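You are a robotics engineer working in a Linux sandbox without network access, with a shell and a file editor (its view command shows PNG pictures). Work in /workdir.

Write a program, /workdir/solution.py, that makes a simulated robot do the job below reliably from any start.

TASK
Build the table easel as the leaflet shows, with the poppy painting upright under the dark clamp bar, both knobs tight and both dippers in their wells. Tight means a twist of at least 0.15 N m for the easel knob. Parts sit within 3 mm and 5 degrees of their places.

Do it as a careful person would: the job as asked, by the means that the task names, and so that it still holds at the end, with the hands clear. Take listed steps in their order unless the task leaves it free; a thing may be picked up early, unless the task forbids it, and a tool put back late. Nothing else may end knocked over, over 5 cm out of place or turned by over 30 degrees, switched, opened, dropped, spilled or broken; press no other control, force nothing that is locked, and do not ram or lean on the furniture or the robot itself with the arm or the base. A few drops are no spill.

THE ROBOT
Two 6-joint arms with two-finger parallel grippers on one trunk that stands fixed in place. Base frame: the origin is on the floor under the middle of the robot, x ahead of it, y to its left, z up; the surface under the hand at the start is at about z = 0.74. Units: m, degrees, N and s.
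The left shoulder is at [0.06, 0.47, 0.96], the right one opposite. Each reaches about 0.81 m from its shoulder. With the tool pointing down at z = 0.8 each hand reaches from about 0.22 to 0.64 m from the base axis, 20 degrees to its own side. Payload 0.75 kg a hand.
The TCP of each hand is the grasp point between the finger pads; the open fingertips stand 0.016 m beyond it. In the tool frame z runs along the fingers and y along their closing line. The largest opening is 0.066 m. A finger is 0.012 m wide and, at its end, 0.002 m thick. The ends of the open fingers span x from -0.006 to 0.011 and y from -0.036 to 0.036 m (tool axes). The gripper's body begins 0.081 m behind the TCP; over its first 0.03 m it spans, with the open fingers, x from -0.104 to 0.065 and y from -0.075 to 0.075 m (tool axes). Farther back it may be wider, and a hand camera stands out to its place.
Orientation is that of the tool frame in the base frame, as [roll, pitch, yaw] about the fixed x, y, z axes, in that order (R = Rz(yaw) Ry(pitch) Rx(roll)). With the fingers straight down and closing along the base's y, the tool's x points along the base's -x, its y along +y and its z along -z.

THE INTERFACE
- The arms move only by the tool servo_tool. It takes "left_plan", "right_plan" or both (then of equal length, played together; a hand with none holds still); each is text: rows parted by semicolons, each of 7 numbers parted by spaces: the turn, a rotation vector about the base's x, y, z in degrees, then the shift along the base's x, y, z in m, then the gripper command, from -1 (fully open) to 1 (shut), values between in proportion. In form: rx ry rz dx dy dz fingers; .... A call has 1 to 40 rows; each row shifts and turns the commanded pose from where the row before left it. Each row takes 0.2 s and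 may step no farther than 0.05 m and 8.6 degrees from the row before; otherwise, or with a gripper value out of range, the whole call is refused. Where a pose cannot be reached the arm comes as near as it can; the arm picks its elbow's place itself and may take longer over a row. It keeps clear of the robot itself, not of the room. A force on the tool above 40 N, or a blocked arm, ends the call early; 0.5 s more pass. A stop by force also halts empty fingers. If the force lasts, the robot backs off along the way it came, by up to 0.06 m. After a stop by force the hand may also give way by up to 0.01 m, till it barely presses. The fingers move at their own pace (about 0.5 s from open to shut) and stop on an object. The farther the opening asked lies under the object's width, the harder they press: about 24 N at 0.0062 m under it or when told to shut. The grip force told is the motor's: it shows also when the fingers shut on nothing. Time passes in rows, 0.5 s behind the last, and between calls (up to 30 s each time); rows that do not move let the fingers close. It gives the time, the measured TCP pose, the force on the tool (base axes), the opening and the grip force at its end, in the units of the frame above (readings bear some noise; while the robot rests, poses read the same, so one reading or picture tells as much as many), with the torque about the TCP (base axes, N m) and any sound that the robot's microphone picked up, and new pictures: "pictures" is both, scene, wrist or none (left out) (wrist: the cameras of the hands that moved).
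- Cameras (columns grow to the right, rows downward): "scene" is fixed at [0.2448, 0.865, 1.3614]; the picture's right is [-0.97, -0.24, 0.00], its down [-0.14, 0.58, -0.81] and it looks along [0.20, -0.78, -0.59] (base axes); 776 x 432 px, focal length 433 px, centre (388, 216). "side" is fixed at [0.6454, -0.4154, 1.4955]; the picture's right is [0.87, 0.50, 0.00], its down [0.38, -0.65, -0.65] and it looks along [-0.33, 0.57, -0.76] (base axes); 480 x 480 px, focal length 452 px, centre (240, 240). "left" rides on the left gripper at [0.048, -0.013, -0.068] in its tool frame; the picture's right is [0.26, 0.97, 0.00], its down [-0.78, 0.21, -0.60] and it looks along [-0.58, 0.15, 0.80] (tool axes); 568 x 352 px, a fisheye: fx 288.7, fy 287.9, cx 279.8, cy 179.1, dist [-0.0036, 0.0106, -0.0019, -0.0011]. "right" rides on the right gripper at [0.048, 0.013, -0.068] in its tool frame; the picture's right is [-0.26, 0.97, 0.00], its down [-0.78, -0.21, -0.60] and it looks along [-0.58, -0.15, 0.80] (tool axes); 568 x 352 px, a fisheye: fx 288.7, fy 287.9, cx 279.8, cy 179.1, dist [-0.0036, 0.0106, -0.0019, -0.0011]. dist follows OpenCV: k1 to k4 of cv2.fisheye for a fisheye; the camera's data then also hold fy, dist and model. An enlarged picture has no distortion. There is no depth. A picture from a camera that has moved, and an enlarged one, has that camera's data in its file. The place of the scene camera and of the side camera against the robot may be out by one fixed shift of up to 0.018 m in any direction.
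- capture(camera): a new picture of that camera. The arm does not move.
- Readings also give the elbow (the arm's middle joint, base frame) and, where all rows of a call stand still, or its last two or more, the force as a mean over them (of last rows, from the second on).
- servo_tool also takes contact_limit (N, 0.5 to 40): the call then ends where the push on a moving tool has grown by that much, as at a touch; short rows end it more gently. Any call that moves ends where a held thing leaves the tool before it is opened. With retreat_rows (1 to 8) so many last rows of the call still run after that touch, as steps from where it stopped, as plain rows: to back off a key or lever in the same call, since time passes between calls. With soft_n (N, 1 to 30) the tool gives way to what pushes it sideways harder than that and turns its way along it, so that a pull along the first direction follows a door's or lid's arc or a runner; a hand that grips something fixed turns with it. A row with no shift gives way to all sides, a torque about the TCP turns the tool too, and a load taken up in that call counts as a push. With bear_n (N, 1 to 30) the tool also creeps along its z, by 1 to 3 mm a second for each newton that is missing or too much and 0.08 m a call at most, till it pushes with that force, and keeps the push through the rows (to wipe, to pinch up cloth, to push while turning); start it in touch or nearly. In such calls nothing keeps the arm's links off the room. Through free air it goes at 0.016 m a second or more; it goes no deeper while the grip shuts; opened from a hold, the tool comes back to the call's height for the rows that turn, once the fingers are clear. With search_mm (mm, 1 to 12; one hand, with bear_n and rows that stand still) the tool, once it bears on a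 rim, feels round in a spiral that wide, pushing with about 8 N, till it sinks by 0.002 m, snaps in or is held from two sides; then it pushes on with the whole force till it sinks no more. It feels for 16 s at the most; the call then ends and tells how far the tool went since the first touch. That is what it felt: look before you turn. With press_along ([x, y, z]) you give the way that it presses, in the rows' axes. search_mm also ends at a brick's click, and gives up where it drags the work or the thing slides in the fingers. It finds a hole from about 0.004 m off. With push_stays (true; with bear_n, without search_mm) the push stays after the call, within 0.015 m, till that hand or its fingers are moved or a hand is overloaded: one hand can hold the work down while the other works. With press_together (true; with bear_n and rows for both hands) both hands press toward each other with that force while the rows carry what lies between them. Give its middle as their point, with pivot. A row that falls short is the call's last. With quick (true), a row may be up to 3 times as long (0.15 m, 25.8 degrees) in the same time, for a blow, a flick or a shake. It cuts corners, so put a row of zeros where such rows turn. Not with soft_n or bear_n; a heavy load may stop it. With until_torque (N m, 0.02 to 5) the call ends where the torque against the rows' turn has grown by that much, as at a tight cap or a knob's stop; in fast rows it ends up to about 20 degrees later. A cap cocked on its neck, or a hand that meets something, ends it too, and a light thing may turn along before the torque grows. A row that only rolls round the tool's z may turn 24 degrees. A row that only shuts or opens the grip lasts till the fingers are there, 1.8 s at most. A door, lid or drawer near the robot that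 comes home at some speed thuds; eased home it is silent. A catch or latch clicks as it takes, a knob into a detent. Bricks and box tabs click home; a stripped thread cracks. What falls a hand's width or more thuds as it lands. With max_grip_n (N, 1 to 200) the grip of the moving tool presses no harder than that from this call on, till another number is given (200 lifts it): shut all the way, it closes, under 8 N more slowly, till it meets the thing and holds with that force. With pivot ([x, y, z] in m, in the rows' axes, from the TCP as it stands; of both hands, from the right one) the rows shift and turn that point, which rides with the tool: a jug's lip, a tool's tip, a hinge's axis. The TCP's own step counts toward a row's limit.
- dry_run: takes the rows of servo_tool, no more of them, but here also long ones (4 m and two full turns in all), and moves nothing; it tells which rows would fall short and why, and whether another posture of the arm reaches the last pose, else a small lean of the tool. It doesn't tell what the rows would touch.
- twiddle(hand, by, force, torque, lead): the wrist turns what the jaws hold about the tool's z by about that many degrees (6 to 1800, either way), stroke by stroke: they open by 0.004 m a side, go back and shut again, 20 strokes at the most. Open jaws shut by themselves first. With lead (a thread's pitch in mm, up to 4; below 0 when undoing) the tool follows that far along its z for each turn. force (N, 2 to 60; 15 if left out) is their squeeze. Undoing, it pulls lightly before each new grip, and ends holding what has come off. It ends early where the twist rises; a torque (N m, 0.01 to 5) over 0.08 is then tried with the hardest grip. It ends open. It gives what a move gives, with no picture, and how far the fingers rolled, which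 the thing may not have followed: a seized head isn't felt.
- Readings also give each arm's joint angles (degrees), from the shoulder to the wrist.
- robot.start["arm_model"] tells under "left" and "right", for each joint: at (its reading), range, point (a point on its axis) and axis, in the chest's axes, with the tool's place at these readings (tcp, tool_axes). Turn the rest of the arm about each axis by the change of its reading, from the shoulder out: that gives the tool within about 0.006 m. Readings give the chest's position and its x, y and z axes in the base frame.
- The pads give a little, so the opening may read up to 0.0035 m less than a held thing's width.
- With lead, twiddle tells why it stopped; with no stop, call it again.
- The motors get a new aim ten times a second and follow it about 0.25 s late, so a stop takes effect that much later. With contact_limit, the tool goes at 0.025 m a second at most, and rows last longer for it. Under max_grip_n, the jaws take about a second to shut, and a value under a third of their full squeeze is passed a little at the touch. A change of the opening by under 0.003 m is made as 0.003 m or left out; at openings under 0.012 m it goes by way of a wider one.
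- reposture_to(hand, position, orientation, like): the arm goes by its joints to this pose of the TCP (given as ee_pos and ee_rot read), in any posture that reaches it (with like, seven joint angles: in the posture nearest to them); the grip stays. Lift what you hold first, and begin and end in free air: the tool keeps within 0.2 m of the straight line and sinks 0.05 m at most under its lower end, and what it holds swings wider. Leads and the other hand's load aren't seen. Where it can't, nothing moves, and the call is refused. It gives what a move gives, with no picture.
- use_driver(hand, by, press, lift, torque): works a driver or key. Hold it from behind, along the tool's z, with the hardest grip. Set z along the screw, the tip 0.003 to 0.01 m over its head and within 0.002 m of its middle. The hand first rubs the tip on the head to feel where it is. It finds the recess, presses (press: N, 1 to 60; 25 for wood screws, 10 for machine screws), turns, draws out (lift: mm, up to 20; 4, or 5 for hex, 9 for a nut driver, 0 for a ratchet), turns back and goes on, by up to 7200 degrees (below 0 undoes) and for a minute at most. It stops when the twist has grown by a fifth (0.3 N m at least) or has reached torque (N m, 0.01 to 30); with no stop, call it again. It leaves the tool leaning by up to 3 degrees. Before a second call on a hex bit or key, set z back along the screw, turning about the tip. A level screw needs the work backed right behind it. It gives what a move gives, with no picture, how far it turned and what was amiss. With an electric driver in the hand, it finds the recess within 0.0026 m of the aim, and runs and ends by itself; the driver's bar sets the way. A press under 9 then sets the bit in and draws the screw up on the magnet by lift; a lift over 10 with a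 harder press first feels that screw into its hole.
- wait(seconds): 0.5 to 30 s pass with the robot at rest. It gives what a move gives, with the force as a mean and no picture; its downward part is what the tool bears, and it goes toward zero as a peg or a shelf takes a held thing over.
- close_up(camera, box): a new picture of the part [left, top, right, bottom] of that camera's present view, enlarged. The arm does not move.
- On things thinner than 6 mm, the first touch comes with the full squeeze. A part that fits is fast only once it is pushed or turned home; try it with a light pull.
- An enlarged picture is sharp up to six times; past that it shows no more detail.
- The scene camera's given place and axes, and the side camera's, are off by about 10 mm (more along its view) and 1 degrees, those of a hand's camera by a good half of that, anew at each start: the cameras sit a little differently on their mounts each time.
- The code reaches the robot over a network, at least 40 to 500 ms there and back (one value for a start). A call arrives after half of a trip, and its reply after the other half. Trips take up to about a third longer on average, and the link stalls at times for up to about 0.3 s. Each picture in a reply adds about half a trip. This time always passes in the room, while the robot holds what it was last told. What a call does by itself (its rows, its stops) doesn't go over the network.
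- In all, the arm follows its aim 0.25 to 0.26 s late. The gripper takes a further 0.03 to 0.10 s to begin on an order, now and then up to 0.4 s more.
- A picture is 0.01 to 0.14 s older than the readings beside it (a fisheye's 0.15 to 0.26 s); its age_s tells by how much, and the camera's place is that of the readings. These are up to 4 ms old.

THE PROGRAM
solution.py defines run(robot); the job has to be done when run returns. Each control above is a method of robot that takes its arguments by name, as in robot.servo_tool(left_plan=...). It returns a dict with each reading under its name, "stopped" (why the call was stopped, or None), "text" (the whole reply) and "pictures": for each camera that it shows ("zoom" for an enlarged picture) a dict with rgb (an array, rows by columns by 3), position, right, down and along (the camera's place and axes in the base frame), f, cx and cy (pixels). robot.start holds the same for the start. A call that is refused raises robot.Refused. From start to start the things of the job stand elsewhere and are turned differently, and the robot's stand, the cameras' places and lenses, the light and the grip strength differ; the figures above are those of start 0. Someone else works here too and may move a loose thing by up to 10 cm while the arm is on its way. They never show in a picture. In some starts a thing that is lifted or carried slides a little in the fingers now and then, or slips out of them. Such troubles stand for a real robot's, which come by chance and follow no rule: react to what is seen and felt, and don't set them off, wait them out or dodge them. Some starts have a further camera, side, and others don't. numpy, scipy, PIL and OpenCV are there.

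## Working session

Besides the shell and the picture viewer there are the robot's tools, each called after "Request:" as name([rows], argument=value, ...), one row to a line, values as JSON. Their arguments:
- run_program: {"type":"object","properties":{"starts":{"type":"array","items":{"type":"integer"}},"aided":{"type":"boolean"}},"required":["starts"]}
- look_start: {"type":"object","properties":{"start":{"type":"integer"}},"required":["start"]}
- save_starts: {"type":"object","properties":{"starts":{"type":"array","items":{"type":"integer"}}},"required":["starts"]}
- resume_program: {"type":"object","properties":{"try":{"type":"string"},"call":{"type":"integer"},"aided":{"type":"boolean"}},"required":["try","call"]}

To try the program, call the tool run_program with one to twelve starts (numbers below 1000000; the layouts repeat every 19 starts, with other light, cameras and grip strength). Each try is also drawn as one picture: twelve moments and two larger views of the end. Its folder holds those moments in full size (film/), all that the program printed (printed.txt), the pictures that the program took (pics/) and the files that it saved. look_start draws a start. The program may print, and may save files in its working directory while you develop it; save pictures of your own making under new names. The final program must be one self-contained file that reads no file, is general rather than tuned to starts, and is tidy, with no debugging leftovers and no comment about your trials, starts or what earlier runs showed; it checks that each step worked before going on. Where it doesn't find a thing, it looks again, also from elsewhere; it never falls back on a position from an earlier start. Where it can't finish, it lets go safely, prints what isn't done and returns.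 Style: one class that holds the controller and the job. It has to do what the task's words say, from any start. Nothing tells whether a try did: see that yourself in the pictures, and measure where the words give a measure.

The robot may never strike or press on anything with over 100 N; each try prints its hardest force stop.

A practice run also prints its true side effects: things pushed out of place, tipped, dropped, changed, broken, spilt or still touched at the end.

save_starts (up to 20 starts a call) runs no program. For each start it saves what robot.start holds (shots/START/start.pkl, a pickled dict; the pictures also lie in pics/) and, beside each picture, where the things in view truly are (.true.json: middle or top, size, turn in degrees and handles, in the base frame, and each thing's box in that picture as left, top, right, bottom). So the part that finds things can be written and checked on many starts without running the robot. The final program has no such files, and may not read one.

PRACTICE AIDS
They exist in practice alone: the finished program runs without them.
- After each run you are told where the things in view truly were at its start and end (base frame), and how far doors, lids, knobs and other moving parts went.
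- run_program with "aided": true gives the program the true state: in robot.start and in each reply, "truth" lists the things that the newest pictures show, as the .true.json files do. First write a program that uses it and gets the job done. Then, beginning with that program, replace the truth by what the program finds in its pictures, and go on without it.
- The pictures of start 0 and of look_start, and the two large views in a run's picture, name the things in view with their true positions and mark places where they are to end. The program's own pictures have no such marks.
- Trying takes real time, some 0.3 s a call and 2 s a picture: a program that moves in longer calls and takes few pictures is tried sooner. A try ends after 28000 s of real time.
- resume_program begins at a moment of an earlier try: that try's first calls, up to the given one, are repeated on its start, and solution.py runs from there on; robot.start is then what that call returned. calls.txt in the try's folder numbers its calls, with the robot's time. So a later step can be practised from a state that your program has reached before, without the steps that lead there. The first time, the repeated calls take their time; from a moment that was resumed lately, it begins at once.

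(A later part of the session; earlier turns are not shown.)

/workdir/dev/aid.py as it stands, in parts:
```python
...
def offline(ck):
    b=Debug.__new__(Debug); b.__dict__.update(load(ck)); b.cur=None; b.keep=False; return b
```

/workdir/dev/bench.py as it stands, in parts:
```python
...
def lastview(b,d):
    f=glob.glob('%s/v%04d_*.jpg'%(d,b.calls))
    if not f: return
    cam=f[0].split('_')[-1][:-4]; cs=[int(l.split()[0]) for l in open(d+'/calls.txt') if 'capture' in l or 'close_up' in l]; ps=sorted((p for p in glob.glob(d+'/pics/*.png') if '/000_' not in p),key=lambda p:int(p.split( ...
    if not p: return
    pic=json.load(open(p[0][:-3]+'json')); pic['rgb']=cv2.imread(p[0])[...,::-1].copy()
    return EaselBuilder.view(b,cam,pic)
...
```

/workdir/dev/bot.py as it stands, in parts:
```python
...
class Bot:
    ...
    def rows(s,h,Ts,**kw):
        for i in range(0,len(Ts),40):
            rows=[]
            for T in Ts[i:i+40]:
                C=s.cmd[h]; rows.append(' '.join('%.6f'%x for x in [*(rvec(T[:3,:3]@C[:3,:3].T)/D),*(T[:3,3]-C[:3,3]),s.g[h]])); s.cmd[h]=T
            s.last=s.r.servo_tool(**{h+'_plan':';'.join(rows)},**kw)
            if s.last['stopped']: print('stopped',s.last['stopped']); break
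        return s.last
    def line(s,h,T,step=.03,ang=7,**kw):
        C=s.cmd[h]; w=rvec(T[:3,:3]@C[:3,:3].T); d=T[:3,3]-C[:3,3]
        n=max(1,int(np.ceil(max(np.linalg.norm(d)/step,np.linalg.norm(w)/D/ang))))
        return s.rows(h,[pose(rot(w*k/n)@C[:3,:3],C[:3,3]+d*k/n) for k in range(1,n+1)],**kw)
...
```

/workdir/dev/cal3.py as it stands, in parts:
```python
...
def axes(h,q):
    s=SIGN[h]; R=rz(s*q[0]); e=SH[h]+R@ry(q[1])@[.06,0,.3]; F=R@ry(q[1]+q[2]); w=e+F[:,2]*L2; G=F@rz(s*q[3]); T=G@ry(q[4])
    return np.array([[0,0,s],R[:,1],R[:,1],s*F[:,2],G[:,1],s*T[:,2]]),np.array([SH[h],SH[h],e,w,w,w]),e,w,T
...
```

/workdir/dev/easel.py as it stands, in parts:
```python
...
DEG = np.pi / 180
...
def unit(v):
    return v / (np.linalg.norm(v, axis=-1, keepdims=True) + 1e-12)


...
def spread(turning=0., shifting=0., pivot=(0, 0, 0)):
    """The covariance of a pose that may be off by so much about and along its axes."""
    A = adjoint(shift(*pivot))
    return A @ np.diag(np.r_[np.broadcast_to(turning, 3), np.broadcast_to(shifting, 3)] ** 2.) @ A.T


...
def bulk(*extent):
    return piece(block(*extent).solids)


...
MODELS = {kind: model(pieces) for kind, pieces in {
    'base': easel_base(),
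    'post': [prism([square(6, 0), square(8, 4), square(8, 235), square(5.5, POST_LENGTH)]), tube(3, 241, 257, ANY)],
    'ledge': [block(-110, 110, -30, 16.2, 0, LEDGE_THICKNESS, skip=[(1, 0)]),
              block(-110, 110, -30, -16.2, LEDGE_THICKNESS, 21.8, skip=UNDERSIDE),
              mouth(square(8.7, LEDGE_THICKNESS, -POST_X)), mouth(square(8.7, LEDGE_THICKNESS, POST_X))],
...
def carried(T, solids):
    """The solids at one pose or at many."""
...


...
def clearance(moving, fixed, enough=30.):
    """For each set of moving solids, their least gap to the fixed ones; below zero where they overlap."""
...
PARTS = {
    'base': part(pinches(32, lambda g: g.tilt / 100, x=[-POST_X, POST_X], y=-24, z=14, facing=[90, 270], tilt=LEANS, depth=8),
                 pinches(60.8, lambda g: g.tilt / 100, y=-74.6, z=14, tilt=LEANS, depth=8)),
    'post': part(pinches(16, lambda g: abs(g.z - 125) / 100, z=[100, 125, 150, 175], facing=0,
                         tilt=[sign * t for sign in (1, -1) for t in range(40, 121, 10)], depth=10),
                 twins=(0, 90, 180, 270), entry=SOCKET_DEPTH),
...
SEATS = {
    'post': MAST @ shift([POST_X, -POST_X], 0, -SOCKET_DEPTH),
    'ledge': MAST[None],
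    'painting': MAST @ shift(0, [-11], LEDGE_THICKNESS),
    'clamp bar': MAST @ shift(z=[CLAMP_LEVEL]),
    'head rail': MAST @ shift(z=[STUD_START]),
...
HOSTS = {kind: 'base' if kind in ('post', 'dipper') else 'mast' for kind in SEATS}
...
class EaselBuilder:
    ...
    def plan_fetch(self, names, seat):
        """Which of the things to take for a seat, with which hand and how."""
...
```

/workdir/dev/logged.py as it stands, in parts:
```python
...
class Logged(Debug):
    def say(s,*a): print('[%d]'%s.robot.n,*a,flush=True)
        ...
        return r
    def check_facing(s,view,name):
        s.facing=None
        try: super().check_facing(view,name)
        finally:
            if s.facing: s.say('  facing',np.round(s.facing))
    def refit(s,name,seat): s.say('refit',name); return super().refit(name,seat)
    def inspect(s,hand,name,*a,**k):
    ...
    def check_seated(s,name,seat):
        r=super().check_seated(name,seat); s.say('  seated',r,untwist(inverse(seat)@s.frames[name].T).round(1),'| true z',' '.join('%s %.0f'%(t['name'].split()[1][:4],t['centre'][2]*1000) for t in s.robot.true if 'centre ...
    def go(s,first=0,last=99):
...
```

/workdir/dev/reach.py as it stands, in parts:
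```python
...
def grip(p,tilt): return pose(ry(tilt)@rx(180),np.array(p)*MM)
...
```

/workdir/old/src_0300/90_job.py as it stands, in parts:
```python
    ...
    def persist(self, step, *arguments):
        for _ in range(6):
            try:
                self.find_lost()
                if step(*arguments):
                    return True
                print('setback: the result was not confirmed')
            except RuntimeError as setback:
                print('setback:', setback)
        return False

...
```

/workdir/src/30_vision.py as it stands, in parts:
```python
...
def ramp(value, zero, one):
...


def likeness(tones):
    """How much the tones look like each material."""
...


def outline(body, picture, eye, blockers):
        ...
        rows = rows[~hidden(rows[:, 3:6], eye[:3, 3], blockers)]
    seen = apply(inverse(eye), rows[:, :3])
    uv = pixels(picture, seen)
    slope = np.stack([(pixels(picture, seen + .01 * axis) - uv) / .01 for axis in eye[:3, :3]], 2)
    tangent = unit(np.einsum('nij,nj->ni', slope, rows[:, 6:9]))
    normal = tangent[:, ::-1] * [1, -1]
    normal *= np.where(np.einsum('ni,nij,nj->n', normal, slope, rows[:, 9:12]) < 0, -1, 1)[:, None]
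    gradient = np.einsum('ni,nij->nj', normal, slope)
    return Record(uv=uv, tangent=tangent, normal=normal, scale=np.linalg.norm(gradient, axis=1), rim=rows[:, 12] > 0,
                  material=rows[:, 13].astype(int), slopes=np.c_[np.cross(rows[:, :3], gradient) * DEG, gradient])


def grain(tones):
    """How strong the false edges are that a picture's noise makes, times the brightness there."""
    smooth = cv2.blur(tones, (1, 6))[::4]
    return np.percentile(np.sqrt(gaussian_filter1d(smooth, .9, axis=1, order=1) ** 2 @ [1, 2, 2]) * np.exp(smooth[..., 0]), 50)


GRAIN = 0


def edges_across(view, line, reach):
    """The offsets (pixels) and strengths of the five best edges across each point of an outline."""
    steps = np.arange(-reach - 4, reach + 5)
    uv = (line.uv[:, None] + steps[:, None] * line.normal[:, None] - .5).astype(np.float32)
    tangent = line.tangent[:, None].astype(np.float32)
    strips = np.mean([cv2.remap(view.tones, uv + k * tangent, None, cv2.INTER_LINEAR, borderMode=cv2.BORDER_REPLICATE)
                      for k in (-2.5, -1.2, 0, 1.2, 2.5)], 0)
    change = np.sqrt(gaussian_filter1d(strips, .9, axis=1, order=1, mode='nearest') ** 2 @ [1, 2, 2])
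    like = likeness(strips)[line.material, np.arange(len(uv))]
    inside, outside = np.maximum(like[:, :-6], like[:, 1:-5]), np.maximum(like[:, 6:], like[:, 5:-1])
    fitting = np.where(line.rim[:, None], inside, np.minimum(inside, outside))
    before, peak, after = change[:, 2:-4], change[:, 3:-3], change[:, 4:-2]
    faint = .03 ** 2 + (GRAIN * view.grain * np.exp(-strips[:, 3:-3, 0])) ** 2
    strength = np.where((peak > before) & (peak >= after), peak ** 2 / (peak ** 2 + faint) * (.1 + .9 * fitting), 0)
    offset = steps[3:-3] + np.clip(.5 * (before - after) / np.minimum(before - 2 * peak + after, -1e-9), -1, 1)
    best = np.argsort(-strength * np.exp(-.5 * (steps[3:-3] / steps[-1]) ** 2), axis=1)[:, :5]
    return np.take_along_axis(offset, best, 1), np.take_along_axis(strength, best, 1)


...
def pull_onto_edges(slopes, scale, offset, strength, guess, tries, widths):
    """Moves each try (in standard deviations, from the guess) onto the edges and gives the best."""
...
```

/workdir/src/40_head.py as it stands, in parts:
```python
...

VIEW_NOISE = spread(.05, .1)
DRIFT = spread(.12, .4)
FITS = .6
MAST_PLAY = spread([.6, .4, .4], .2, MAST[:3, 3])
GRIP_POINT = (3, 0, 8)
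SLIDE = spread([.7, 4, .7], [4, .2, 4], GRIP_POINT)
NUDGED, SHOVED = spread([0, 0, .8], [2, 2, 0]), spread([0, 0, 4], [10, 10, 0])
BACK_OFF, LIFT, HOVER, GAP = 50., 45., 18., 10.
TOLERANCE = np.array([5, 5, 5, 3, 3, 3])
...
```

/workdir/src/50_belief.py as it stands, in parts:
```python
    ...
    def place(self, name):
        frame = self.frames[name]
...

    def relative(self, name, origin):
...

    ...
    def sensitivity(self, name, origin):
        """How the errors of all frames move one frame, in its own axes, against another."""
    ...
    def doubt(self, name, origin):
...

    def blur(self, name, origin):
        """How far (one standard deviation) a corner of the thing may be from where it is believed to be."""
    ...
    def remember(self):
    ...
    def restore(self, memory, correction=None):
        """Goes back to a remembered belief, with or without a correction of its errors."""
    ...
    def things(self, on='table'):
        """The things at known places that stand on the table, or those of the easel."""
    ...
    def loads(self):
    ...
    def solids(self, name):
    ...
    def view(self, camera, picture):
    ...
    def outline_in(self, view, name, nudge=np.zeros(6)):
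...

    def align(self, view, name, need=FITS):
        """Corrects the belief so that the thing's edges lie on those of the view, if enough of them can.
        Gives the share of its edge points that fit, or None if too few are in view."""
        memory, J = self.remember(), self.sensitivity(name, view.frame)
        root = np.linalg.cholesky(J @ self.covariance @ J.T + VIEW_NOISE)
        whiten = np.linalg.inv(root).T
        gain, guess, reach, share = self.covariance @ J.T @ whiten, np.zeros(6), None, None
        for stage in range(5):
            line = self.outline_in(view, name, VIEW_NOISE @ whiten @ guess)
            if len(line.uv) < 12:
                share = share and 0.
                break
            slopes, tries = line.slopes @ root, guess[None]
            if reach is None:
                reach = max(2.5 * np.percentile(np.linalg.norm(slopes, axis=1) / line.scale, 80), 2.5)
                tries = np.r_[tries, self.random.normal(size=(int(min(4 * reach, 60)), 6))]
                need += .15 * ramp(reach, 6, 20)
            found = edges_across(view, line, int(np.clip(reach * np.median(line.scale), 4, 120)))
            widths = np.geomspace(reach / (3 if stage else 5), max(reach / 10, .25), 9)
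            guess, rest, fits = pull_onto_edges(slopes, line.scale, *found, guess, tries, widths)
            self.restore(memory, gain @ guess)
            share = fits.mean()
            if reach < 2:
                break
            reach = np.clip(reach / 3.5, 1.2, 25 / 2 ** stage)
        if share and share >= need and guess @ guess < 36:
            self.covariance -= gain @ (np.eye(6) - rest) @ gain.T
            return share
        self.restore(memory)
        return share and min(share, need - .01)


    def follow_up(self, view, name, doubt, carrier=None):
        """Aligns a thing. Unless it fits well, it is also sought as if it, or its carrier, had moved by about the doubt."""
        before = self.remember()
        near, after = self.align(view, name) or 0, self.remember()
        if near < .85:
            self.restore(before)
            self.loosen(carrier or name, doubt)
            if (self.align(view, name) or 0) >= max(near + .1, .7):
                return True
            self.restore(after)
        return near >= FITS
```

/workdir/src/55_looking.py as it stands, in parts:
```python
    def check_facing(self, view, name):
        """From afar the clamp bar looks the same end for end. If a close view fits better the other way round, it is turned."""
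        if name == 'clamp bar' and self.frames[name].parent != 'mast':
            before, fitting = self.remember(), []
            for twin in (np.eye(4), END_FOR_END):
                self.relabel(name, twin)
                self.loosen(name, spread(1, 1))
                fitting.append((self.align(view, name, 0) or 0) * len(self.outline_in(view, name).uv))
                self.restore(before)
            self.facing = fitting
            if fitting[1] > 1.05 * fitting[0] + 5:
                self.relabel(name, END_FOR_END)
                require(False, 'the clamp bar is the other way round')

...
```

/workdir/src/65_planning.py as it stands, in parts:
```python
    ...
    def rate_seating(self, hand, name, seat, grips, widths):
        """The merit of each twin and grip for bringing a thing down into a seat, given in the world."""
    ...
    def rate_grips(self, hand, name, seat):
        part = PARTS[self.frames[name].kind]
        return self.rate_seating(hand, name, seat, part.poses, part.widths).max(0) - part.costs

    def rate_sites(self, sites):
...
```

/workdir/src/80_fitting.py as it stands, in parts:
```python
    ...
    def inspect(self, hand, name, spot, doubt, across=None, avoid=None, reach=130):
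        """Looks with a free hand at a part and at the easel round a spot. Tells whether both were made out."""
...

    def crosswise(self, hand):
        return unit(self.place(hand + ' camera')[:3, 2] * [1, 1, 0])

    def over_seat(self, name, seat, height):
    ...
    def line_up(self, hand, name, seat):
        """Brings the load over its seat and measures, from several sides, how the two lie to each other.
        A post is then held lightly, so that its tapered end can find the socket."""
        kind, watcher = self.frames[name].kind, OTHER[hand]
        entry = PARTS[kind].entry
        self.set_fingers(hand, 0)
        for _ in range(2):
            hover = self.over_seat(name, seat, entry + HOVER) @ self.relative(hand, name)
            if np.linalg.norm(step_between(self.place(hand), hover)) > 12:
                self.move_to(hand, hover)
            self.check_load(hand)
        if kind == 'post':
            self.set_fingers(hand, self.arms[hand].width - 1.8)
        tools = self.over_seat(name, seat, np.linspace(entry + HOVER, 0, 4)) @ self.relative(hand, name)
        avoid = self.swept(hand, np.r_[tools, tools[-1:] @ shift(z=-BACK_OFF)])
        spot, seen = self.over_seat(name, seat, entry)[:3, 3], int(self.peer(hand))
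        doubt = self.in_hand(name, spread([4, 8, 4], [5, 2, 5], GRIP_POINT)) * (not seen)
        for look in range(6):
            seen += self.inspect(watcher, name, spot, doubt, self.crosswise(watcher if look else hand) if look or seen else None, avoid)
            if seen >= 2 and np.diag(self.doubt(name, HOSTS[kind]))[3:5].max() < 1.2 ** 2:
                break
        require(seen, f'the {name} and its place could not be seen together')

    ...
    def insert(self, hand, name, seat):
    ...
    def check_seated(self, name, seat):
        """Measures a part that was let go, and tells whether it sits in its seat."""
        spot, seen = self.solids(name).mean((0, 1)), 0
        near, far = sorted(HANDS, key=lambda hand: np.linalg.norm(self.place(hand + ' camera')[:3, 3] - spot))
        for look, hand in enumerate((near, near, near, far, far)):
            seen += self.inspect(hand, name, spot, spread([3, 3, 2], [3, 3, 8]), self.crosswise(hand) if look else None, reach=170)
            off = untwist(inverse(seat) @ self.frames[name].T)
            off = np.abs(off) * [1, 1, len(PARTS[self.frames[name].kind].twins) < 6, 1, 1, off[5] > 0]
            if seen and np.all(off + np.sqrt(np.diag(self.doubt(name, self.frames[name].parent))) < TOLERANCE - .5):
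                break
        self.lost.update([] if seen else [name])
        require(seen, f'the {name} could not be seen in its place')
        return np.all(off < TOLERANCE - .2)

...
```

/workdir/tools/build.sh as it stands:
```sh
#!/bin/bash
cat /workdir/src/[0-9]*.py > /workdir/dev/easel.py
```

```bash
cd /workdir; cp -r src src_bak_057; cat > /tmp/e1.py <<'E'
import sys; sys.path.insert(0,'tools'); from sub import sub
sub('30_vision.py','''    """How strong the false edges are that a picture's noise makes, times the brightness there."""
    smooth = cv2.blur(tones, (1, 6))[::4]
    return np.percentile(np.sqrt(gaussian_filter1d(smooth, .9, axis=1, order=1) ** 2 @ [1, 2, 2]) * np.exp(smooth[..., 0]), 50)


GRAIN = 0
''','''    """How strong the false edges get that a picture's noise makes, times the brightness there."""
    smooth = cv2.blur(tones, (1, 6))[::4]
    return 3.5 * np.median(changes(smooth) * np.exp(smooth[..., 0]))
''')
sub('30_vision.py','def grain(tones):','''def changes(strips):
    """How fast the tones change along each strip."""
    return np.sqrt(gaussian_filter1d(strips, .9, axis=1, order=1, mode='nearest') ** 2 @ [1, 2, 2])


def grain(tones):''')
sub('30_vision.py',"""    change = np.sqrt(gaussian_filter1d(strips, .9, axis=1, order=1, mode='nearest') ** 2 @ [1, 2, 2])
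    like = likeness(strips)[line.material, np.arange(len(uv))]
""","""    change, like = changes(strips), likeness(strips)[line.material, np.arange(len(uv))]
""")
sub('30_vision.py','GRAIN * view.grain','view.grain')
sub('55_looking.py','            self.facing = fitting\n','')
# depth noise and the pads
sub('40_head.py','GRIP_POINT = (3, 0, 8)\n','''GRIP_POINT = (3, 0, 8)
PADS, LENS = np.array(bulk(-2, 9, -1, 1, -10, 16).solids), np.array(bulk(-1, 1, -1, 1, -1, 1).solids)
''')
sub('40_head.py','VIEW_NOISE = spread(.05, .1)\n','VIEW_NOISE, RANGE_NOISE = spread(.05, .1), .005\n')
sub('50_belief.py','''        root = np.linalg.cholesky(J @ self.covariance @ J.T + VIEW_NOISE)
''','''        ray = np.r_[0, 0, 0, self.relative(view.frame, name)[:3, 3] - MODELS[self.frames[name].kind].middle]
        noise = VIEW_NOISE + np.outer(ray, ray) * RANGE_NOISE ** 2
        root = np.linalg.cholesky(J @ self.covariance @ J.T + noise)
''')
sub('50_belief.py','name, VIEW_NOISE @ whiten @ guess)','name, noise @ whiten @ guess)')
sub('50_belief.py','''        if share and share >= need and guess @ guess < 36:''','''        if share and share >= need and guess @ guess < 36 and self.possible(name):''')
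sub('50_belief.py','''    def align(self, view, name, need=FITS):''','''    def possible(self, name):
        """A load has to lie between the pads."""
        return name not in self.loads() or clearance(carried(self.place(self.frames[name].parent), PADS)[None], self.solids(name))[0] < 1

    def align(self, view, name, need=FITS):''')
sub('50_belief.py','''        return share and min(share, need - .01)


''','''        return share and min(share, need - .01)

''')
sub('65_planning.py','''        part = PARTS[self.frames[name].kind]
        return self.rate_seating(hand, name, seat, part.poses, part.widths).max(0) - part.costs
''','''        """The merit of each grip for seating a thing. It is less where the thing would blind the hand's camera."""
        kind = self.frames[name].kind
        part = PARTS[kind]
        gaps = clearance(carried(part.poses @ self.frames[hand + ' camera'].T, LENS), MODELS[kind].solids, 45.)
        return self.rate_seating(hand, name, seat, part.poses, part.widths).max(0) - part.costs - ramp(gaps, 45, 15)
''')
sub('80_fitting.py','''    def crosswise(self, hand):
        return unit(self.place(hand + ' camera')[:3, 2] * [1, 1, 0])
''','''    def unsure(self, name):
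        """The level direction in which a part's place on the easel is least sure, the longer the more it stands out."""
        (least, most), axes = np.linalg.eigh(self.doubt(name, HOSTS[self.frames[name].kind])[3:5, 3:5])
        return self.place(name)[:3, :2] @ axes[:, 1] * 1.7 * np.sqrt(1 - least / most)
''')
sub('80_fitting.py','''            seen += self.inspect(watcher, name, spot, doubt, self.crosswise(watcher if look else hand) if look or seen else None, avoid)
''','''            seen += self.inspect(watcher, name, spot, doubt, self.unsure(name) * bool(seen), avoid)
''')
sub('80_fitting.py','for look in range(6):','for _ in range(6):')
sub('80_fitting.py','''        for look, hand in enumerate((near, near, near, far, far)):
            seen += self.inspect(hand, name, spot, spread([3, 3, 2], [3, 3, 8]), self.crosswise(hand) if look else None, reach=170)
''','''        for hand in (near, near, far, near, far):
            seen += self.inspect(hand, name, spot, spread([3, 3, 2], [3, 3, 8]), self.unsure(name), reach=170)
''')
sub('80_fitting.py','''np.all(off + np.sqrt(np.diag(self.doubt(name, self.frames[name].parent))) < TOLERANCE - .5)''','''np.all(off + 2 * np.sqrt(np.diag(self.doubt(name, self.frames[name].parent))) < TOLERANCE)''')
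E
python3 /tmp/e1.py; tools/build.sh; python3 tools/lint.py; cat dev/bench.py | head -60; grep -h "inspect\|seated" runs/057_start11[456]/log.txt | cut -c1-110 | head -70
```

```text
lines 2259 longest 146
from aid import *
import easel,json,re
from multiprocessing import Pool
KS=[0,2,3.5,5]
def lastview(b,d):
    f=glob.glob('%s/v%04d_*.jpg'%(d,b.calls))
    if not f: return
    cam=f[0].split('_')[-1][:-4]; cs=[int(l.split()[0]) for l in open(d+'/calls.txt') if 'capture' in l or 'close_up' in l]; ps=sorted((p for p in glob.glob(d+'/pics/*.png') if '/000_' not in p),key=lambda p:int(p.split('/')[-1].split('_')[0])); assert len(cs)==len(ps),(len(cs),len(ps)); p=[ps[cs.index(b.calls)]]
    if not p: return
    pic=json.load(open(p[0][:-3]+'json')); pic['rgb']=cv2.imread(p[0])[...,::-1].copy()
    return EaselBuilder.view(b,cam,pic)
def one(f):
    b=offline(f); v=lastview(b,os.path.dirname(f)); out=[]
    if v is None: return out
    rng=np.random.default_rng(1); mem=b.remember()
    for n in b.things('base'):
        k=b.frames[n].kind
        if k=='base' or len(b.outline_in(v,n).uv)<20: continue
        pts=b.edge_points(n); uv=lambda: pixels(v.picture,apply(inverse(b.place(v.frame)@inverse(b.place(n))),pts0))
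        pts0=apply(inverse(b.place(n)),pts[b.shown(v.camera,pts)]); uv=lambda: pixels(v.picture,apply(inverse(b.place(v.frame))@b.place(n),pts0))
        if len(pts0)<5: continue
        uv0=uv(); sc=np.median(b.outline_in(v,n).scale)
        mid=shift(*MODELS[k].middle); A=adjoint(mid); D=A@spread(4,5)@A.T
        ray=unit(apply(inverse(b.place(n)),b.place(v.frame)[:3,3])-MODELS[k].middle)
        far=unit(np.cross(ray,np.eye(3)[np.argmax(np.ptp(MODELS[k].solids,axis=(0,1)))]+.01))*35*rng.choice([-1,1]); near=rng.multivariate_normal(np.zeros(6),D)
        row=[]
        for K in KS:
            easel.GRAIN=K; b.random=np.random.default_rng(0)
            b.restore(mem); b.loosen(n,spread(.3,.5)); t=b.align(v,n,0) or 0
            b.restore(mem); b.frames[n].T=b.frames[n].T@shift(*far); b.loosen(n,D); fp=b.align(v,n,0) or 0; e1=np.median(np.linalg.norm(uv()-uv0,axis=1))/sc
            b.restore(mem); b.frames[n].T=b.frames[n].T@twist(near); b.loosen(n,D); r=b.align(v,n,0) or 0; e=np.median(np.linalg.norm(uv()-uv0,axis=1))/sc
            row.append([t,fp if e1>4 else 0,r,e])
        b.restore(mem); out.append((k,v.grain,np.array(row),f,n))
    return out
if __name__=='__main__':
    fs=[f for f in sorted(glob.glob('../runs/057_*/ck_s*.pk')) if int(re.search(r'ck_s(\d+)',f)[1]) in (8,10,11,12,13,14,15)]
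    R=sum(Pool(2).map(one,fs),[]); pickle.dump(R,open('/tmp/bench.pk','wb'))
    print('grain',np.percentile([r[1] for r in R],[5,50,95]))
    for k in SEATS:
        M=np.array([r[2] for r in R if r[0]==k]); print(k,len(M))
        for i,K in enumerate(KS):
            t,fp,r,e=M[:,i].T
            print('  K',K,'true p10/50 %.2f %.2f  >=.6 %.2f | false p50/90 %.2f %.2f >=.6 %.2f >=.7 %.2f | right %.2f right&ok %.2f wrong&ok %.2f'%(*np.percentile(t,[10,50]),(t>=.6).mean(),*np.percentile(fp,[50,90]),(fp>=.6).mean(),(fp>=.7).mean(),(e<2.5).mean(),((e<2.5)&(r>=.7)).mean(),((e>=2.5)&(r>=.7)).mean()))
[107]   inspect True [0.9 0.6 0.6] [1.8  1.26 1.54] ['base 0.98', 'post 1 0.82', 'post 1 0.82']
[110]   inspect True [-0.6 -0.4 -1.1] [0.4  0.58 0.66] ['base 0.98', 'post 1 0.93']
[145]   inspect True [ 0.  -0.1  0.4] [0.49 0.51 1.32] ['base 0.92', 'post 1 0.87']
[145]   seated True [-0.1 -0.  -0.   0.   0.1  0.7] | true z dipp 769 post 896 dipp 769 pain 824
[170]   inspect True [-1.7 -0.7 -0.2] [1.13 0.92 0.69] ['base 0.97', 'post 2 0.88']
[173]   inspect True [-1.1 -0.4 -1.1] [0.54 0.42 0.66] ['base 0.93', 'post 2 1.00']
[198]   inspect True [0.1 0.  0.1] [0.5  0.54 1.06] ['base 0.96', 'post 1 0.85', 'post 2 0.89']
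[198]   seated True [-0.   0.1  0.   0.1  0.   0.1] | true z post 896 dipp 769 post 896 dipp 769 pain 824
[241]   inspect True [-1.1 -0.6 -0.6] [1.33 1.11 0.63] ['post 2 0.89', 'post 1 0.84', 'ledge 0.96']
[244]   inspect True [-0.3 -1.1 -0.1] [0.97 0.89 0.55] ['post 2 0.86', 'post 1 0.80', 'ledge 0.98']
[286]   inspect True [ 0.2  0.2 -0.7] [0.32 0.32 0.82] ['base 0.99', 'post 1 1.00', 'ledge 0.94']
[286]   seated True [-0.1  0.2 -0.1  0.2  0.3 -0.5] | true z post 896 dipp 769 post 896 dipp 769 ledg 815 pain
[334]   inspect True [ 0.   0.  -0.4] [0.59 0.49 0.48] ['base 0.98', 'ledge 0.95', 'painting 0.97']
[337]   inspect True [-0.1 -0.  -0.7] [0.51 0.43 0.47] ['base 1.00', 'ledge 1.00', 'post 1 0.83', 'painting 1.
[360]   inspect True [0.7 0.2 0.7] [1.28 0.48 1.16] ['base 1.00', 'post 1 0.82', 'ledge 0.95', 'painting 1.00'
[360]   seated True [-0.2 -0.  -0.2  0.7  0.   0.8] | true z post 896 dipp 769 post 896 dipp 769 ledg 815 pain
[408]   inspect True [ 0.5 -0.3 -1.5] [1.17 0.83 0.48] ['painting 0.92', 'post 1 0.74', 'post 2 0.83', 'clamp 
[411]   inspect True [-0.7  0.2 -1.6] [0.79 0.81 0.43] ['post 1 0.84', 'post 1 0.84', 'post 2 0.79', 'painting
[438]   inspect True [-0.1  0.4  0.4] [0.35 0.46 0.61] ['post 2 0.87', 'post 1 0.83', 'clamp bar 0.97']
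[438]   seated True [-1.1 -0.1 -0.  -0.1  0.4  0.5] | true z post 896 dipp 769 post 896 dipp 769 ledg 815 pain
[467]   inspect True [-0.8 -0.9 -1.2] [0.65 0.94 0.5 ] ['clamp bar 0.95', 'post 1 0.74', 'post 2 0.59', 'head 
[470]   inspect True [ 0.   0.3 -3.2] [0.58 0.61 0.46] ['clamp bar 0.91', 'post 1 0.86', 'head rail 1.00']
[493]   inspect True [0.  0.1 0.3] [0.37 0.43 0.58] ['clamp bar 0.91', 'post 1 0.92', 'post 2 0.00', 'head rai
[493]   seated True [ 0.4 -0.1  0.1  0.   0.1  0.9] | true z post 896 dipp 769 post 896 dipp 769 ledg 815 pain
[519]   inspect True [-0.7 -0.7  1.5] [0.5  0.59 0.48] ['clamp bar 0.93', 'head rail 0.94', 'post 1 0.88', 'kn
[540]   inspect True [-0.5 -0.3  0.5] [0.51 0.55 0.47] ['clamp bar 0.95', 'post 1 0.93', 'head rail 1.00', 'kn
[704]   inspect True [0.1 0.  0.7] [0.39 0.4  0.53] ['clamp bar 0.94', 'head rail 0.94', 'knob 2 0.89']
[704]   seated True [ 0.   0.1  0.   0.1 -0.1  0.7] | true z post 896 dipp 769 post 896 dipp 769 ledg 815 pain
[729]   inspect True [ 0.6 -1.1  1.3] [0.48 0.63 0.48] ['clamp bar 0.95', 'head rail 0.91', 'post 2 0.85', 'kn
[749]   inspect True [ 0.5 -0.8  1.1] [0.52 0.58 0.46] ['clamp bar 0.75', 'clamp bar 0.40', 'head rail 1.00', 
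[868]   inspect True [ 0.  -0.   1.1] [0.37 0.37 0.56] ['clamp bar 0.90', 'head rail 0.90', 'knob 1 0.91']
[868]   seated True [ 0.2 -0.2 -0.   0.  -0.2  1.1] | true z post 896 dipp 769 post 896 dipp 769 ledg 815 pain
[896]   inspect True [-1.9  0.2 -1.4] [0.42 0.29 0.4 ] ['base 0.97', 'ledge 0.94', 'dipper 1 0.95']
[936]   inspect True [ 0.1  0.4 -1. ] [0.39 0.31 0.4 ] ['base 0.96', 'ledge 0.96', 'dipper 1 0.87']
[936]   seated True [-0.5 -0.2 -0.   0.1  0.4 -1. ] | true z post 896 dipp 769 post 896 dipp 769 ledg 815 pain
[962]   inspect True [-1.4  1.3 -0.8] [0.53 0.42 0.74] ['base 0.95', 'ledge 0.98', 'dipper 2 1.00']
[997]   inspect True [ 0.  -0.1 -0.7] [0.37 0.37 1.1 ] ['base 0.97', 'ledge 0.87', 'dipper 2 1.00']
[997]   seated True [ 0.1  0.1 -0.   0.  -0.1 -0.7] | true z post 896 dipp 769 post 896 dipp 769 ledg 815 pain
[105]   inspect True [-2.2  1.9  0.6] [0.6 0.9 0.6] ['base 0.92', 'post 1 0.79', 'post 1 0.83']
[108]   inspect True [ 0.5  1.  -0.7] [0.45 0.39 0.48] ['base 0.99', 'post 1 0.86']
[133]   inspect True [-0.  -0.4 -1. ] [0.54 0.44 0.57] ['base 0.97', 'post 1 0.76', 'post 1 0.69']
[133]   seated True [-0. -0.  0.  0.  0. -1.] | true z post 896 dipp 769 dipp 769 pain 824
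[165]   inspect True [-0.3  0.3 -1. ] [0.54 0.85 0.6 ] ['base 0.90', 'post 2 0.94']
[168]   inspect True [ 0.2 -0.2 -1.1] [0.38 0.56 0.51] ['base 0.97', 'post 2 0.96']
[203]   inspect True [ 0.1  0.1 -0.2] [0.42 0.78 1.03] ['base 0.93', 'post 1 0.88', 'post 2 0.82', 'post 2 0.8
[203]   seated True [ 0.   0.  -0.   0.  -0.  -0.2] | true z post 896 dipp 769 post 896 dipp 769 pain 824
[247]   inspect True [-0.5 -1.9 -2.4] [1.03 1.41 0.56] ['post 1 0.86', 'post 2 0.69', 'ledge 0.92']
[250]   inspect True [-0.3 -0.5 -0.4] [0.97 1.24 0.55] ['post 1 0.85', 'post 1 0.83', 'post 2 0.69', 'ledge 0.
[253]   inspect True [-0.  -0.1 -0.3] [0.94 1.16 0.53] ['post 1 0.84', 'post 1 0.84', 'post 2 0.69', 'ledge 0.
[286]   inspect True [ 0.1 -0.1 -0.1] [0.32 0.42 0.85] ['base 0.94', 'post 1 0.89', 'post 2 1.00', 'ledge 0.91
[286]   seated True [ 0.2 -0.1  0.1  0.1 -0.1  0.2] | true z post 896 dipp 769 post 896 dipp 769 ledg 815 pain
[374]   inspect True [-0.3  0.3 -0.9] [0.46 0.55 0.44] ['base 0.92', 'ledge 0.81', 'painting 0.80', 'painting 
[377]   inspect True [-0.2 -0.4 -0.5] [0.35 0.4  0.43] ['ledge 0.97', 'base 0.98', 'painting 1.00']
[424]   inspect True [-1.5  0.5  0.1] [1.17 0.36 0.73] ['base 0.98', 'ledge 0.94', 'post 1 0.78', 'painting 0.
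[427]   inspect True [-0.   0.1  0.9] [0.46 0.35 0.44] ['ledge 0.98', 'base 0.90', 'post 1 0.93', 'painting 0.
[427]   seated True [-0.5  0.1  0.1 -1.5  0.4  1.1] | true z post 896 dipp 769 post 896 dipp 770 ledg 815 pain
[509]   inspect True [ 0.6  0.4 -0.8] [0.78 0.91 0.43] ['painting 0.92', 'post 1 0.60', 'post 2 0.67', 'clamp 
[512]   inspect True [ 0.2 -0.2 -0.6] [0.75 0.89 0.4 ] ['post 1 0.77', 'post 1 0.74', 'painting 0.88', 'post 2
[539]   inspect True [ 0.1  0.1 -0. ] [0.34 0.45 0.48] ['post 1 0.90', 'post 2 0.72', 'painting 0.97', 'clamp 
[539]   seated True [-1.5  0.1  0.1  0.1  0.1  0.4] | true z post 896 dipp 769 post 896 dipp 770 ledg 815 pain
[563]   inspect True [1.4 0.2 0.1] [0.7  1.03 0.5 ] ['clamp bar 0.95', 'post 1 0.90', 'post 2 0.64', 'head rai
[566]   inspect True [-0.3  0.2  0.6] [0.53 0.72 0.44] ['clamp bar 0.94', 'post 2 0.80', 'post 1 0.75', 'head 
[590]   inspect True [-0.1  0.4  0.7] [0.33 0.45 0.5 ] ['clamp bar 0.96', 'post 1 0.54', 'post 2 0.69', 'head 
[590]   seated True [ 0.4 -0.   0.  -0.1  0.2  1.2] | true z post 896 dipp 769 post 896 dipp 770 ledg 815 pain
[619]   inspect True [-1.5  0.3 -0.9] [0.46 0.69 0.42] ['clamp bar 0.89', 'post 1 0.72', 'head rail 0.93', 'kn
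[640]   inspect True [-0.6 -0.   0.4] [0.5  1.03 0.44] ['clamp bar 1.00', 'head rail 0.91', 'post 1 0.84', 'kn
[760]   inspect True [-0.  -0.1  0.1] [0.3  0.49 0.48] ['clamp bar 0.95', 'head rail 0.92', 'post 1 0.94', 'kn
[760]   seated True [-0.1  0.   0.  -0.  -0.1  0.1] | true z post 896 dipp 769 post 896 dipp 770 ledg 815 pain
[786]   inspect True [-1.1  0.6  0.9] [0.38 0.64 0.41] ['clamp bar 0.93', 'head rail 0.92', 'post 2 0.65', 'kn
[807]   inspect True [-0.2  0.2  0.2] [0.38 0.56 0.43] ['clamp bar 0.88', 'head rail 0.90', 'post 2 0.68', 'kn
```

```bash
cd /workdir; cat > /tmp/e2.py <<'E'
import sys; sys.path.insert(0,'tools'); from sub import sub
sub('30_vision.py','''    return Record(uv=uv, tangent=tangent, normal=normal, scale=np.linalg.norm(gradient, axis=1), rim=rows[:, 12] > 0,
                  material=rows[:, 13].astype(int), slopes=np.c_[np.cross(rows[:, :3], gradient) * DEG, gradient])''',
'''    return Record(points=rows[:, :3], uv=uv, tangent=tangent, normal=normal, scale=np.linalg.norm(gradient, axis=1),
                  rim=rows[:, 12] > 0, material=rows[:, 13].astype(int), slopes=np.c_[np.cross(rows[:, :3], gradient) * DEG, gradient])''')
s=open('src/50_belief.py').read()
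a=s.index("        memory, J = self.remember(), self.sensitivity(name, view.frame)"); b=s.index("    def follow_up")
s=s[:a]+'''        memory, J, line = self.remember(), self.sensitivity(name, view.frame), self.outline_in(view, name)
        if len(line.uv) < 12:
            return None
        ray = np.r_[0, 0, 0, self.relative(view.frame, name)[:3, 3] - line.points.mean(0)]
        noise = VIEW_NOISE + np.outer(ray, ray) * RANGE_NOISE ** 2
        root = np.linalg.cholesky(J @ self.covariance @ J.T + noise)
        whiten = np.linalg.inv(root).T
        gain, guess = self.covariance @ J.T @ whiten, np.zeros(6)
        reach = max(2.5 * np.percentile(np.linalg.norm(line.slopes @ root, axis=1) / line.scale, 80), 2.5)
        tries = np.r_[guess[None], self.random.normal(size=(int(min(4 * reach, 60)), 6))]
        need += .15 * ramp(reach, 6, 20)
        for stage in range(5):
            found = edges_across(view, line, int(np.clip(reach * np.median(line.scale), 4, 120)))
            widths = np.geomspace(reach / (3 if stage else 5), max(reach / 10, .25), 9)
            guess, rest, fits = pull_onto_edges(line.slopes @ root, line.scale, *found, guess, tries, widths)
            self.restore(memory, gain @ guess)
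            if reach < 2:
                break
            line, tries = self.outline_in(view, name, noise @ whiten @ guess), guess[None]
            if len(line.uv) < 12:
                break
            reach = np.clip(reach / 3.5, 1.2, 25 / 2 ** stage)
        share = fits.mean() * (len(line.uv) >= 12)
        if share and share >= need and guess @ guess < 36 and self.possible(name):
            self.covariance -= gain @ (np.eye(6) - rest) @ gain.T
            return share
        self.restore(memory)
        return share and min(share, need - .01)

'''+s[b:]
open('src/50_belief.py','w').write(s)
s=open('dev/logged.py').read()
s=s.replace('''    def check_facing(s,view,name):
        s.facing=None
        try: super().check_facing(view,name)
        finally:
            if s.facing: s.say('  facing',np.round(s.facing))
''','')
s=s.replace("""if 'centre' in t and (t['centre'][2]>.8 and 'leaflet' not in t['name'] or 'dipper' in t['name']))); return r""","""if 'centre' in t and (t['centre'][2]>.8 and 'leaflet' not in t['name'] or 'dipper' in t['name'])),s.lateral()); return r
    def lateral(s):
        c={k:np.array(t['centre'])*1000 for t in s.robot.true for k in ('ledge','poppy') if k in t['name'] and 'centre' in t}
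        return 'LAT %.1f'%((c['poppy']-c['ledge'])@s.place('base')[:3,0]) if len(c)==2 and c['poppy'][2]>880 else ''""")
open('dev/logged.py','w').write(s)
E
python3 /tmp/e2.py; tools/build.sh; python3 tools/lint.py; sed -n '/def align/,/def follow_up/p' src/50_belief.py | head -12; cat src/57_finding.py
```

```text
lines 2258 longest 146
    def align(self, view, name, need=FITS):
        """Corrects the belief so that the thing's edges lie on those of the view, if enough of them can.
        Gives the share of its edge points that fit, or None if too few are in view."""
        memory, J, line = self.remember(), self.sensitivity(name, view.frame), self.outline_in(view, name)
        if len(line.uv) < 12:
            return None
        ray = np.r_[0, 0, 0, self.relative(view.frame, name)[:3, 3] - line.points.mean(0)]
        noise = VIEW_NOISE + np.outer(ray, ray) * RANGE_NOISE ** 2
        root = np.linalg.cholesky(J @ self.covariance @ J.T + noise)
        whiten = np.linalg.inv(root).T
        gain, guess = self.covariance @ J.T @ whiten, np.zeros(6)
        reach = max(2.5 * np.percentile(np.linalg.norm(line.slopes @ root, axis=1) / line.scale, 80), 2.5)
    # ------------------------------------------------------------ finding

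    def retain(self, view, views):
        """Adds a view to those that are searched. A hand's view gets a frame that stays when the arm moves on."""
        if view.camera in HANDS:
            view.frame = f'view {len(views)}'
            self.add(view.frame, view.camera + ' camera', np.eye(4), np.zeros((6, 6)))
            self.attach(view.frame, 'table', np.zeros((6, 6)))
        view.distances, view.level = edge_distances(view.tones), np.percentile(view.tones[::3, ::3, 0], 90)
        view.arms = covered(view.picture, self.place(view.frame), self.all_solids(but=[*self.things(), *self.loads(), *self.lost]))
        views.append(view)

    def set_aside(self, views, name):
        """Marks in the views what the arms and the other things account for."""
        others = [self.solids(other)[other in BOARDS:] for other in self.things() + self.loads() if name not in self.lineage(other)]
        for view in views:
            view.eye = self.place(view.frame)
            view.taken = view.arms | covered(view.picture, view.eye, [solid for solids in others for solid in solids])

    @staticmethod
    def score(views, kind, poses, tolerance=1.2, count=150):
        """How well the thing, at each of these poses, explains the views."""
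        sums, middles = np.zeros((6 if tolerance else 2, len(poses))), apply(poses, MODELS[kind].middle[None])[:, 0]
        for view in views:
            chosen = np.flatnonzero(in_frame(view.picture, apply(inverse(view.eye), middles), -30))
            if len(chosen):
                sums[:, chosen] += agreement(view, kind, poses[chosen], tolerance, count)
        return merged(sums)

    def dropper(self, kind):
        """A function that lowers or raises poses of a thing till it lies on the table, a board or a rack."""
        heights = np.full((FIELD[1] - FIELD[0]) // CELL, self.place('table')[2, 3] + 2 * (kind not in SEATS), np.float32)
        for board in BOARDS if kind in SEATS else ():
            for solid in self.solids(board)[:1 if kind == 'painting' else None] if board in self.frames else ():
                cv2.fillConvexPoly(heights, np.int32((solid[4:, 1::-1] - FIELD[0, ::-1]) / CELL), solid[4:, 2].mean())
        feet = MODELS[kind].samples[:, :3]
        feet = feet[np.any([rest[2, :3] @ feet.T < (rest[2, :3] @ feet.T).min() + 8 for rest in LOOKS[kind].rests], 0)]

        def drop(poses):
            points = apply(np.float32(poses), np.float32(feet))
            cells = np.clip((points[..., :2] - FIELD[0]) / CELL, 0, np.subtract(heights.shape, 1)).astype(int)
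            return shift(z=(heights[cells[..., 0], cells[..., 1]] - points[..., 2]).max(1) + 1.7 * (kind == 'knob') * poses[:, 2, 2]) @ poses
        return drop

    def climb(self, views, kind, poses, stages, drop=None):
        """Improves the poses by random steps, keeping fewer at each stage. With drop they stay as they rest."""
        body = MODELS[kind]
        for keep, step in stages:
            brood = 1000 // keep
            tries = np.repeat(poses[:keep], brood, 0)
            change = self.random.normal(size=(len(tries), 6)) * self.random.uniform(0, 1.6 * step, (len(tries), 1))
            change[:, :3] *= 50 / np.maximum(np.abs(tries[:, :3, :3]) @ body.radii, 25)
            change *= [0, 0, 1, 1, 1, 0] if drop else [1, 1, 1, 1, 1, .6]
            change[::brood] = 0
            middles = apply(tries, body.middle[None])[:, 0]
            tries = shift(*(middles + change[:, 3:]).T) @ turned(change[:, :3]) @ shift(*-middles.T) @ tries
            tries = drop(tries) if drop else tries
            scores = self.score(views, kind, tries, max(.7 * step, 1.2), 40 if step > 3 else 90).reshape(-1, brood)
            poses = tries.reshape(-1, brood, 4, 4)[np.arange(len(scores)), scores.argmax(1)][np.argsort(-scores.max(1))]
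        return poses

    def guesses(self, kind, count=40000):
        """Random poses in which a thing may stand; the painting stands only in its holder."""
        rests = LOOKS[kind].rests[self.random.integers(len(LOOKS[kind].rests), size=count)] @ shift(*-MODELS[kind].middle)
        x, y, yaw = self.random.uniform([*FIELD[0], 0], [*FIELD[1], 360], (count, 3)).T
        if kind == 'painting':
            return (self.place('right board') @ shift(y / 10, HOLDER_Y) @ turn(Z, yaw // 180 * 180) @ rests)[:600]
        if kind in BOARDS:
            y, yaw = np.abs(y) * BOARDS[kind], yaw / 6 - 120
        return shift(x, y) @ turn(Z, yaw) @ rests

    def seek(self, views, name, kind):
        """The pose of a thing that explains the views best, its score and whether it lies askew."""
        self.set_aside(views, name)
        drop, middle = self.dropper(kind), MODELS[kind].middle
        poses = drop(self.guesses(kind))
        for keep, tolerance, count in ((3000, 0, 12), (100, 8, 40)):
            poses = poses[np.argsort(-self.score(views, kind, poses, tolerance, count))[:keep]]
        poses = self.climb(views, kind, poses, [(100, 9), (40, 5), (16, 3)], drop)[:6]
        if kind not in BOARDS:
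            middles = apply(poses, middle[None])[:, 0].T
            poses = np.r_[poses, shift(*middles) @ turn(Z, 180) @ shift(*-middles) @ poses]
        poses = self.climb(views, kind, poses, [(12, 2.5), (12, 1.5), (4, 1)], drop)
        askew = self.climb(views, kind, poses, [(4, 4), (4, 3), (4, 2), (2, 1)])[0] if kind in SEATS else poses[0]
        resting, free = self.score(views, kind, np.array([poses[0], askew]))
        tilt, rise = np.linalg.norm(askew[2, :3] - poses[0, 2, :3]) / DEG, (apply(askew, middle) - apply(poses[0], middle))[2]
        if free > resting + .05 and (tilt > 6 * 25 / MODELS[kind].radii[:2].clip(25, 60).max() or abs(rise) > 4):
            return Record(T=askew, score=free, askew=True)
        return Record(T=poses[0], score=resting, askew=False)

    def enter(self, name, kind, found):
        """Takes a thing that was found into the belief. It shares the error of the things that were seen with it."""
        A = adjoint(pose(found.T[:3, :3].T, MODELS[kind].middle))
        doubt = spread([3, 3, 2], [3, 3, 2.5]) if found.askew else spread([.3, .3, 2], [3, 3, .4])
        anchor = next((other for other in ('base', *BOARDS) if other != name and other in self.things()), 'table')
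        self.add(name, anchor, inverse(self.place(anchor)) @ found.T, A @ doubt @ A.T, kind)
        self.attach(name, 'table', spread([0, 0, 2], [30, 30, 0]) * (anchor == 'table'))
        self.lost.discard(name)

    def relocate(self, views, name):
        """Seeks a thing afresh and takes over what is found, unless its old place does as well. Tells whether it moved."""
        kind = name.rstrip(' 12')
        found = self.seek(views, name, kind)
        if name in self.things():
            kept = self.climb(views, kind, self.place(name)[None], [(1, 1.2)])
            if found.score < max(self.score(views, kind, kept)[0] + .03, .35):
                return False
        self.enter(name, kind, found)
        if max([0] + [self.align(view, name) or 0 for view in views]) < FITS and found.score < .45 and name in SOUGHT[2:]:
            self.lost.add(name)
        return True

    def register(self, view, names):
        """Finds out how the camera stands to the things as a whole, then aligns each. Gives those that fit."""
        frame, before = view.frame, self.remember()
        view.eye, view.taken = self.place(frame), view.arms
        counts = {name: len(self.outline_in(view, name).uv) for name in names}
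        names = sorted((name for name in names if counts[name] > 11), key=lambda name: -counts[name])
        if not names:
            return []
        anchor, root = self.place(names[0]), np.linalg.cholesky(self.doubt(names[0], frame) + VIEW_NOISE)
        size, tries = np.linalg.norm(root[3:]), np.zeros((1, 6))
        if size > 5:
            for share in np.geomspace(1.2, .1, 6):
                tries = np.repeat(tries, 600 // len(tries), 0)
                tries += share * self.random.normal(size=tries.shape) * self.random.random((len(tries), 1)) ** .5
                errors = tries @ root.T
                moves = anchor @ shift(*errors[:, 3:].T) @ turned(errors[:, :3]) @ inverse(anchor)
                sums = sum(agreement(view, self.frames[name].kind, moves @ self.place(name), max(share * size / 3, 1.5), 40)
                           for name in names[:7])
                tries = tries[np.argsort(-merged(sums) * (1 - (tries ** 2).sum(1) / 300))[:20]]
            self.measure(names[0], frame, root @ tries[0], spread(.7, 2.5))
        fitting = [name for name in names if (self.align(view, name) or 0) >= FITS]
        if 2 * sum(counts[name] for name in fitting) < sum(counts[name] for name in names):
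            self.restore(before)
            return []
        return fitting
```

```bash
cd /workdir; grep -l "slipped" runs/*/log.txt runs/*/printed.txt 2>/dev/null | xargs grep -H "slipped" | cut -c1-140 | awk -F: '{print $1": "$3$4}' | sort -u | tail -30; cat > /tmp/t.py <<'E'
import sys; sys.path.insert(0,'/workdir/dev')
from bench import *
for f in ['../runs/057_start121/ck_s9.pk','../runs/057_start114/ck_s9.pk','../runs/057_start114/ck_s12.pk','../runs/057_start114/ck_s6.pk']:
    b=offline(f); v=lastview(b,os.path.dirname(f))
    for n in b.things('base'):
        if n!='base':
            r=b.align(v,n)
            print(f[-18:],n,r and round(r,2),b.unsure(n))
b=offline('../runs/057_start117/ck_s9.pk')
t=time.time(); p=b.plan_fetch(['clamp bar'],b.place('base')@SEATS['clamp bar'][0]); print(p.hand,p.merit,p.grip[:3,2:].T,time.time()-t)
E
cd dev; python3 /tmp/t.py
```

```text
runs/025_start17/printed.txt:  the painting slipped out of the fingers
runs/025_start9/printed.txt:  the painting slipped out of the fingers
runs/027_start7/printed.txt:  the painting slipped out of the fingers
runs/033_start42/printed.txt:  the clamp bar slipped out of the fingers
runs/033_start45/printed.txt:  the clamp bar slipped out of the fingers
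runs/033_start54/printed.txt:  the painting slipped out of the fingers
runs/033_start55/printed.txt:  the painting slipped out of the fingers
runs/034_start54/printed.txt: 
runs/044_start58/printed.txt:  the clamp bar slipped out of the fingers
runs/050_start81/printed.txt:  the painting slipped out of the fingers
runs/053_start78/log.txt:  the base slipped out of the fingers
runs/053_start78/printed.txt: 
runs/053_start88/log.txt:  the clamp bar slipped out of the fingers
runs/053_start88/printed.txt: 
runs/054_start90/log.txt:  the painting slipped out of the fingers
runs/054_start90/printed.txt: 
_start121/ck_s9.pk painting 0.94 [-0.44 -1.47 -0.09]
_start121/ck_s9.pk ledge 0.91 [-0.47 -0.17 -0.09]
_start121/ck_s9.pk post 1 0.79 [-0.74 -0.89 -0.13]
_start121/ck_s9.pk post 2 None [-1.17  0.45 -0.22]
_start114/ck_s9.pk painting 1.0 [-0.4   1.52 -0.01]
_start114/ck_s9.pk ledge 0.95 [ 0.62  0.09 -0.11]
_start114/ck_s9.pk post 1 0.8 [-0.18  0.77 -0.01]
_start114/ck_s9.pk post 2 0.66 [ 0.4  0.5 -0.1]
start114/ck_s12.pk painting 0.63 [-0.08  1.2  -0.03]
start114/ck_s12.pk ledge 0.74 [ 0.4  -0.05 -0.07]
start114/ck_s12.pk clamp bar 0.89 [ 0.49 -0.   -0.11]
start114/ck_s12.pk post 1 None [ 1.38  0.28 -0.26]
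start114/ck_s12.pk post 2 None [ 1.28  0.52 -0.25]
start114/ck_s12.pk head rail 0.94 [ 0.62 -0.02 -0.1 ]
start114/ck_s12.pk knob 2 0.91 [-0.82  0.52  0.12]
_start114/ck_s6.pk post 1 0.87 [ 0.74  1.34 -0.2 ]
right 1.381225455294272 [[-0.5   0.   -0.87]
 [90.6  -3.9  16.43]] 2.4318723678588867
```

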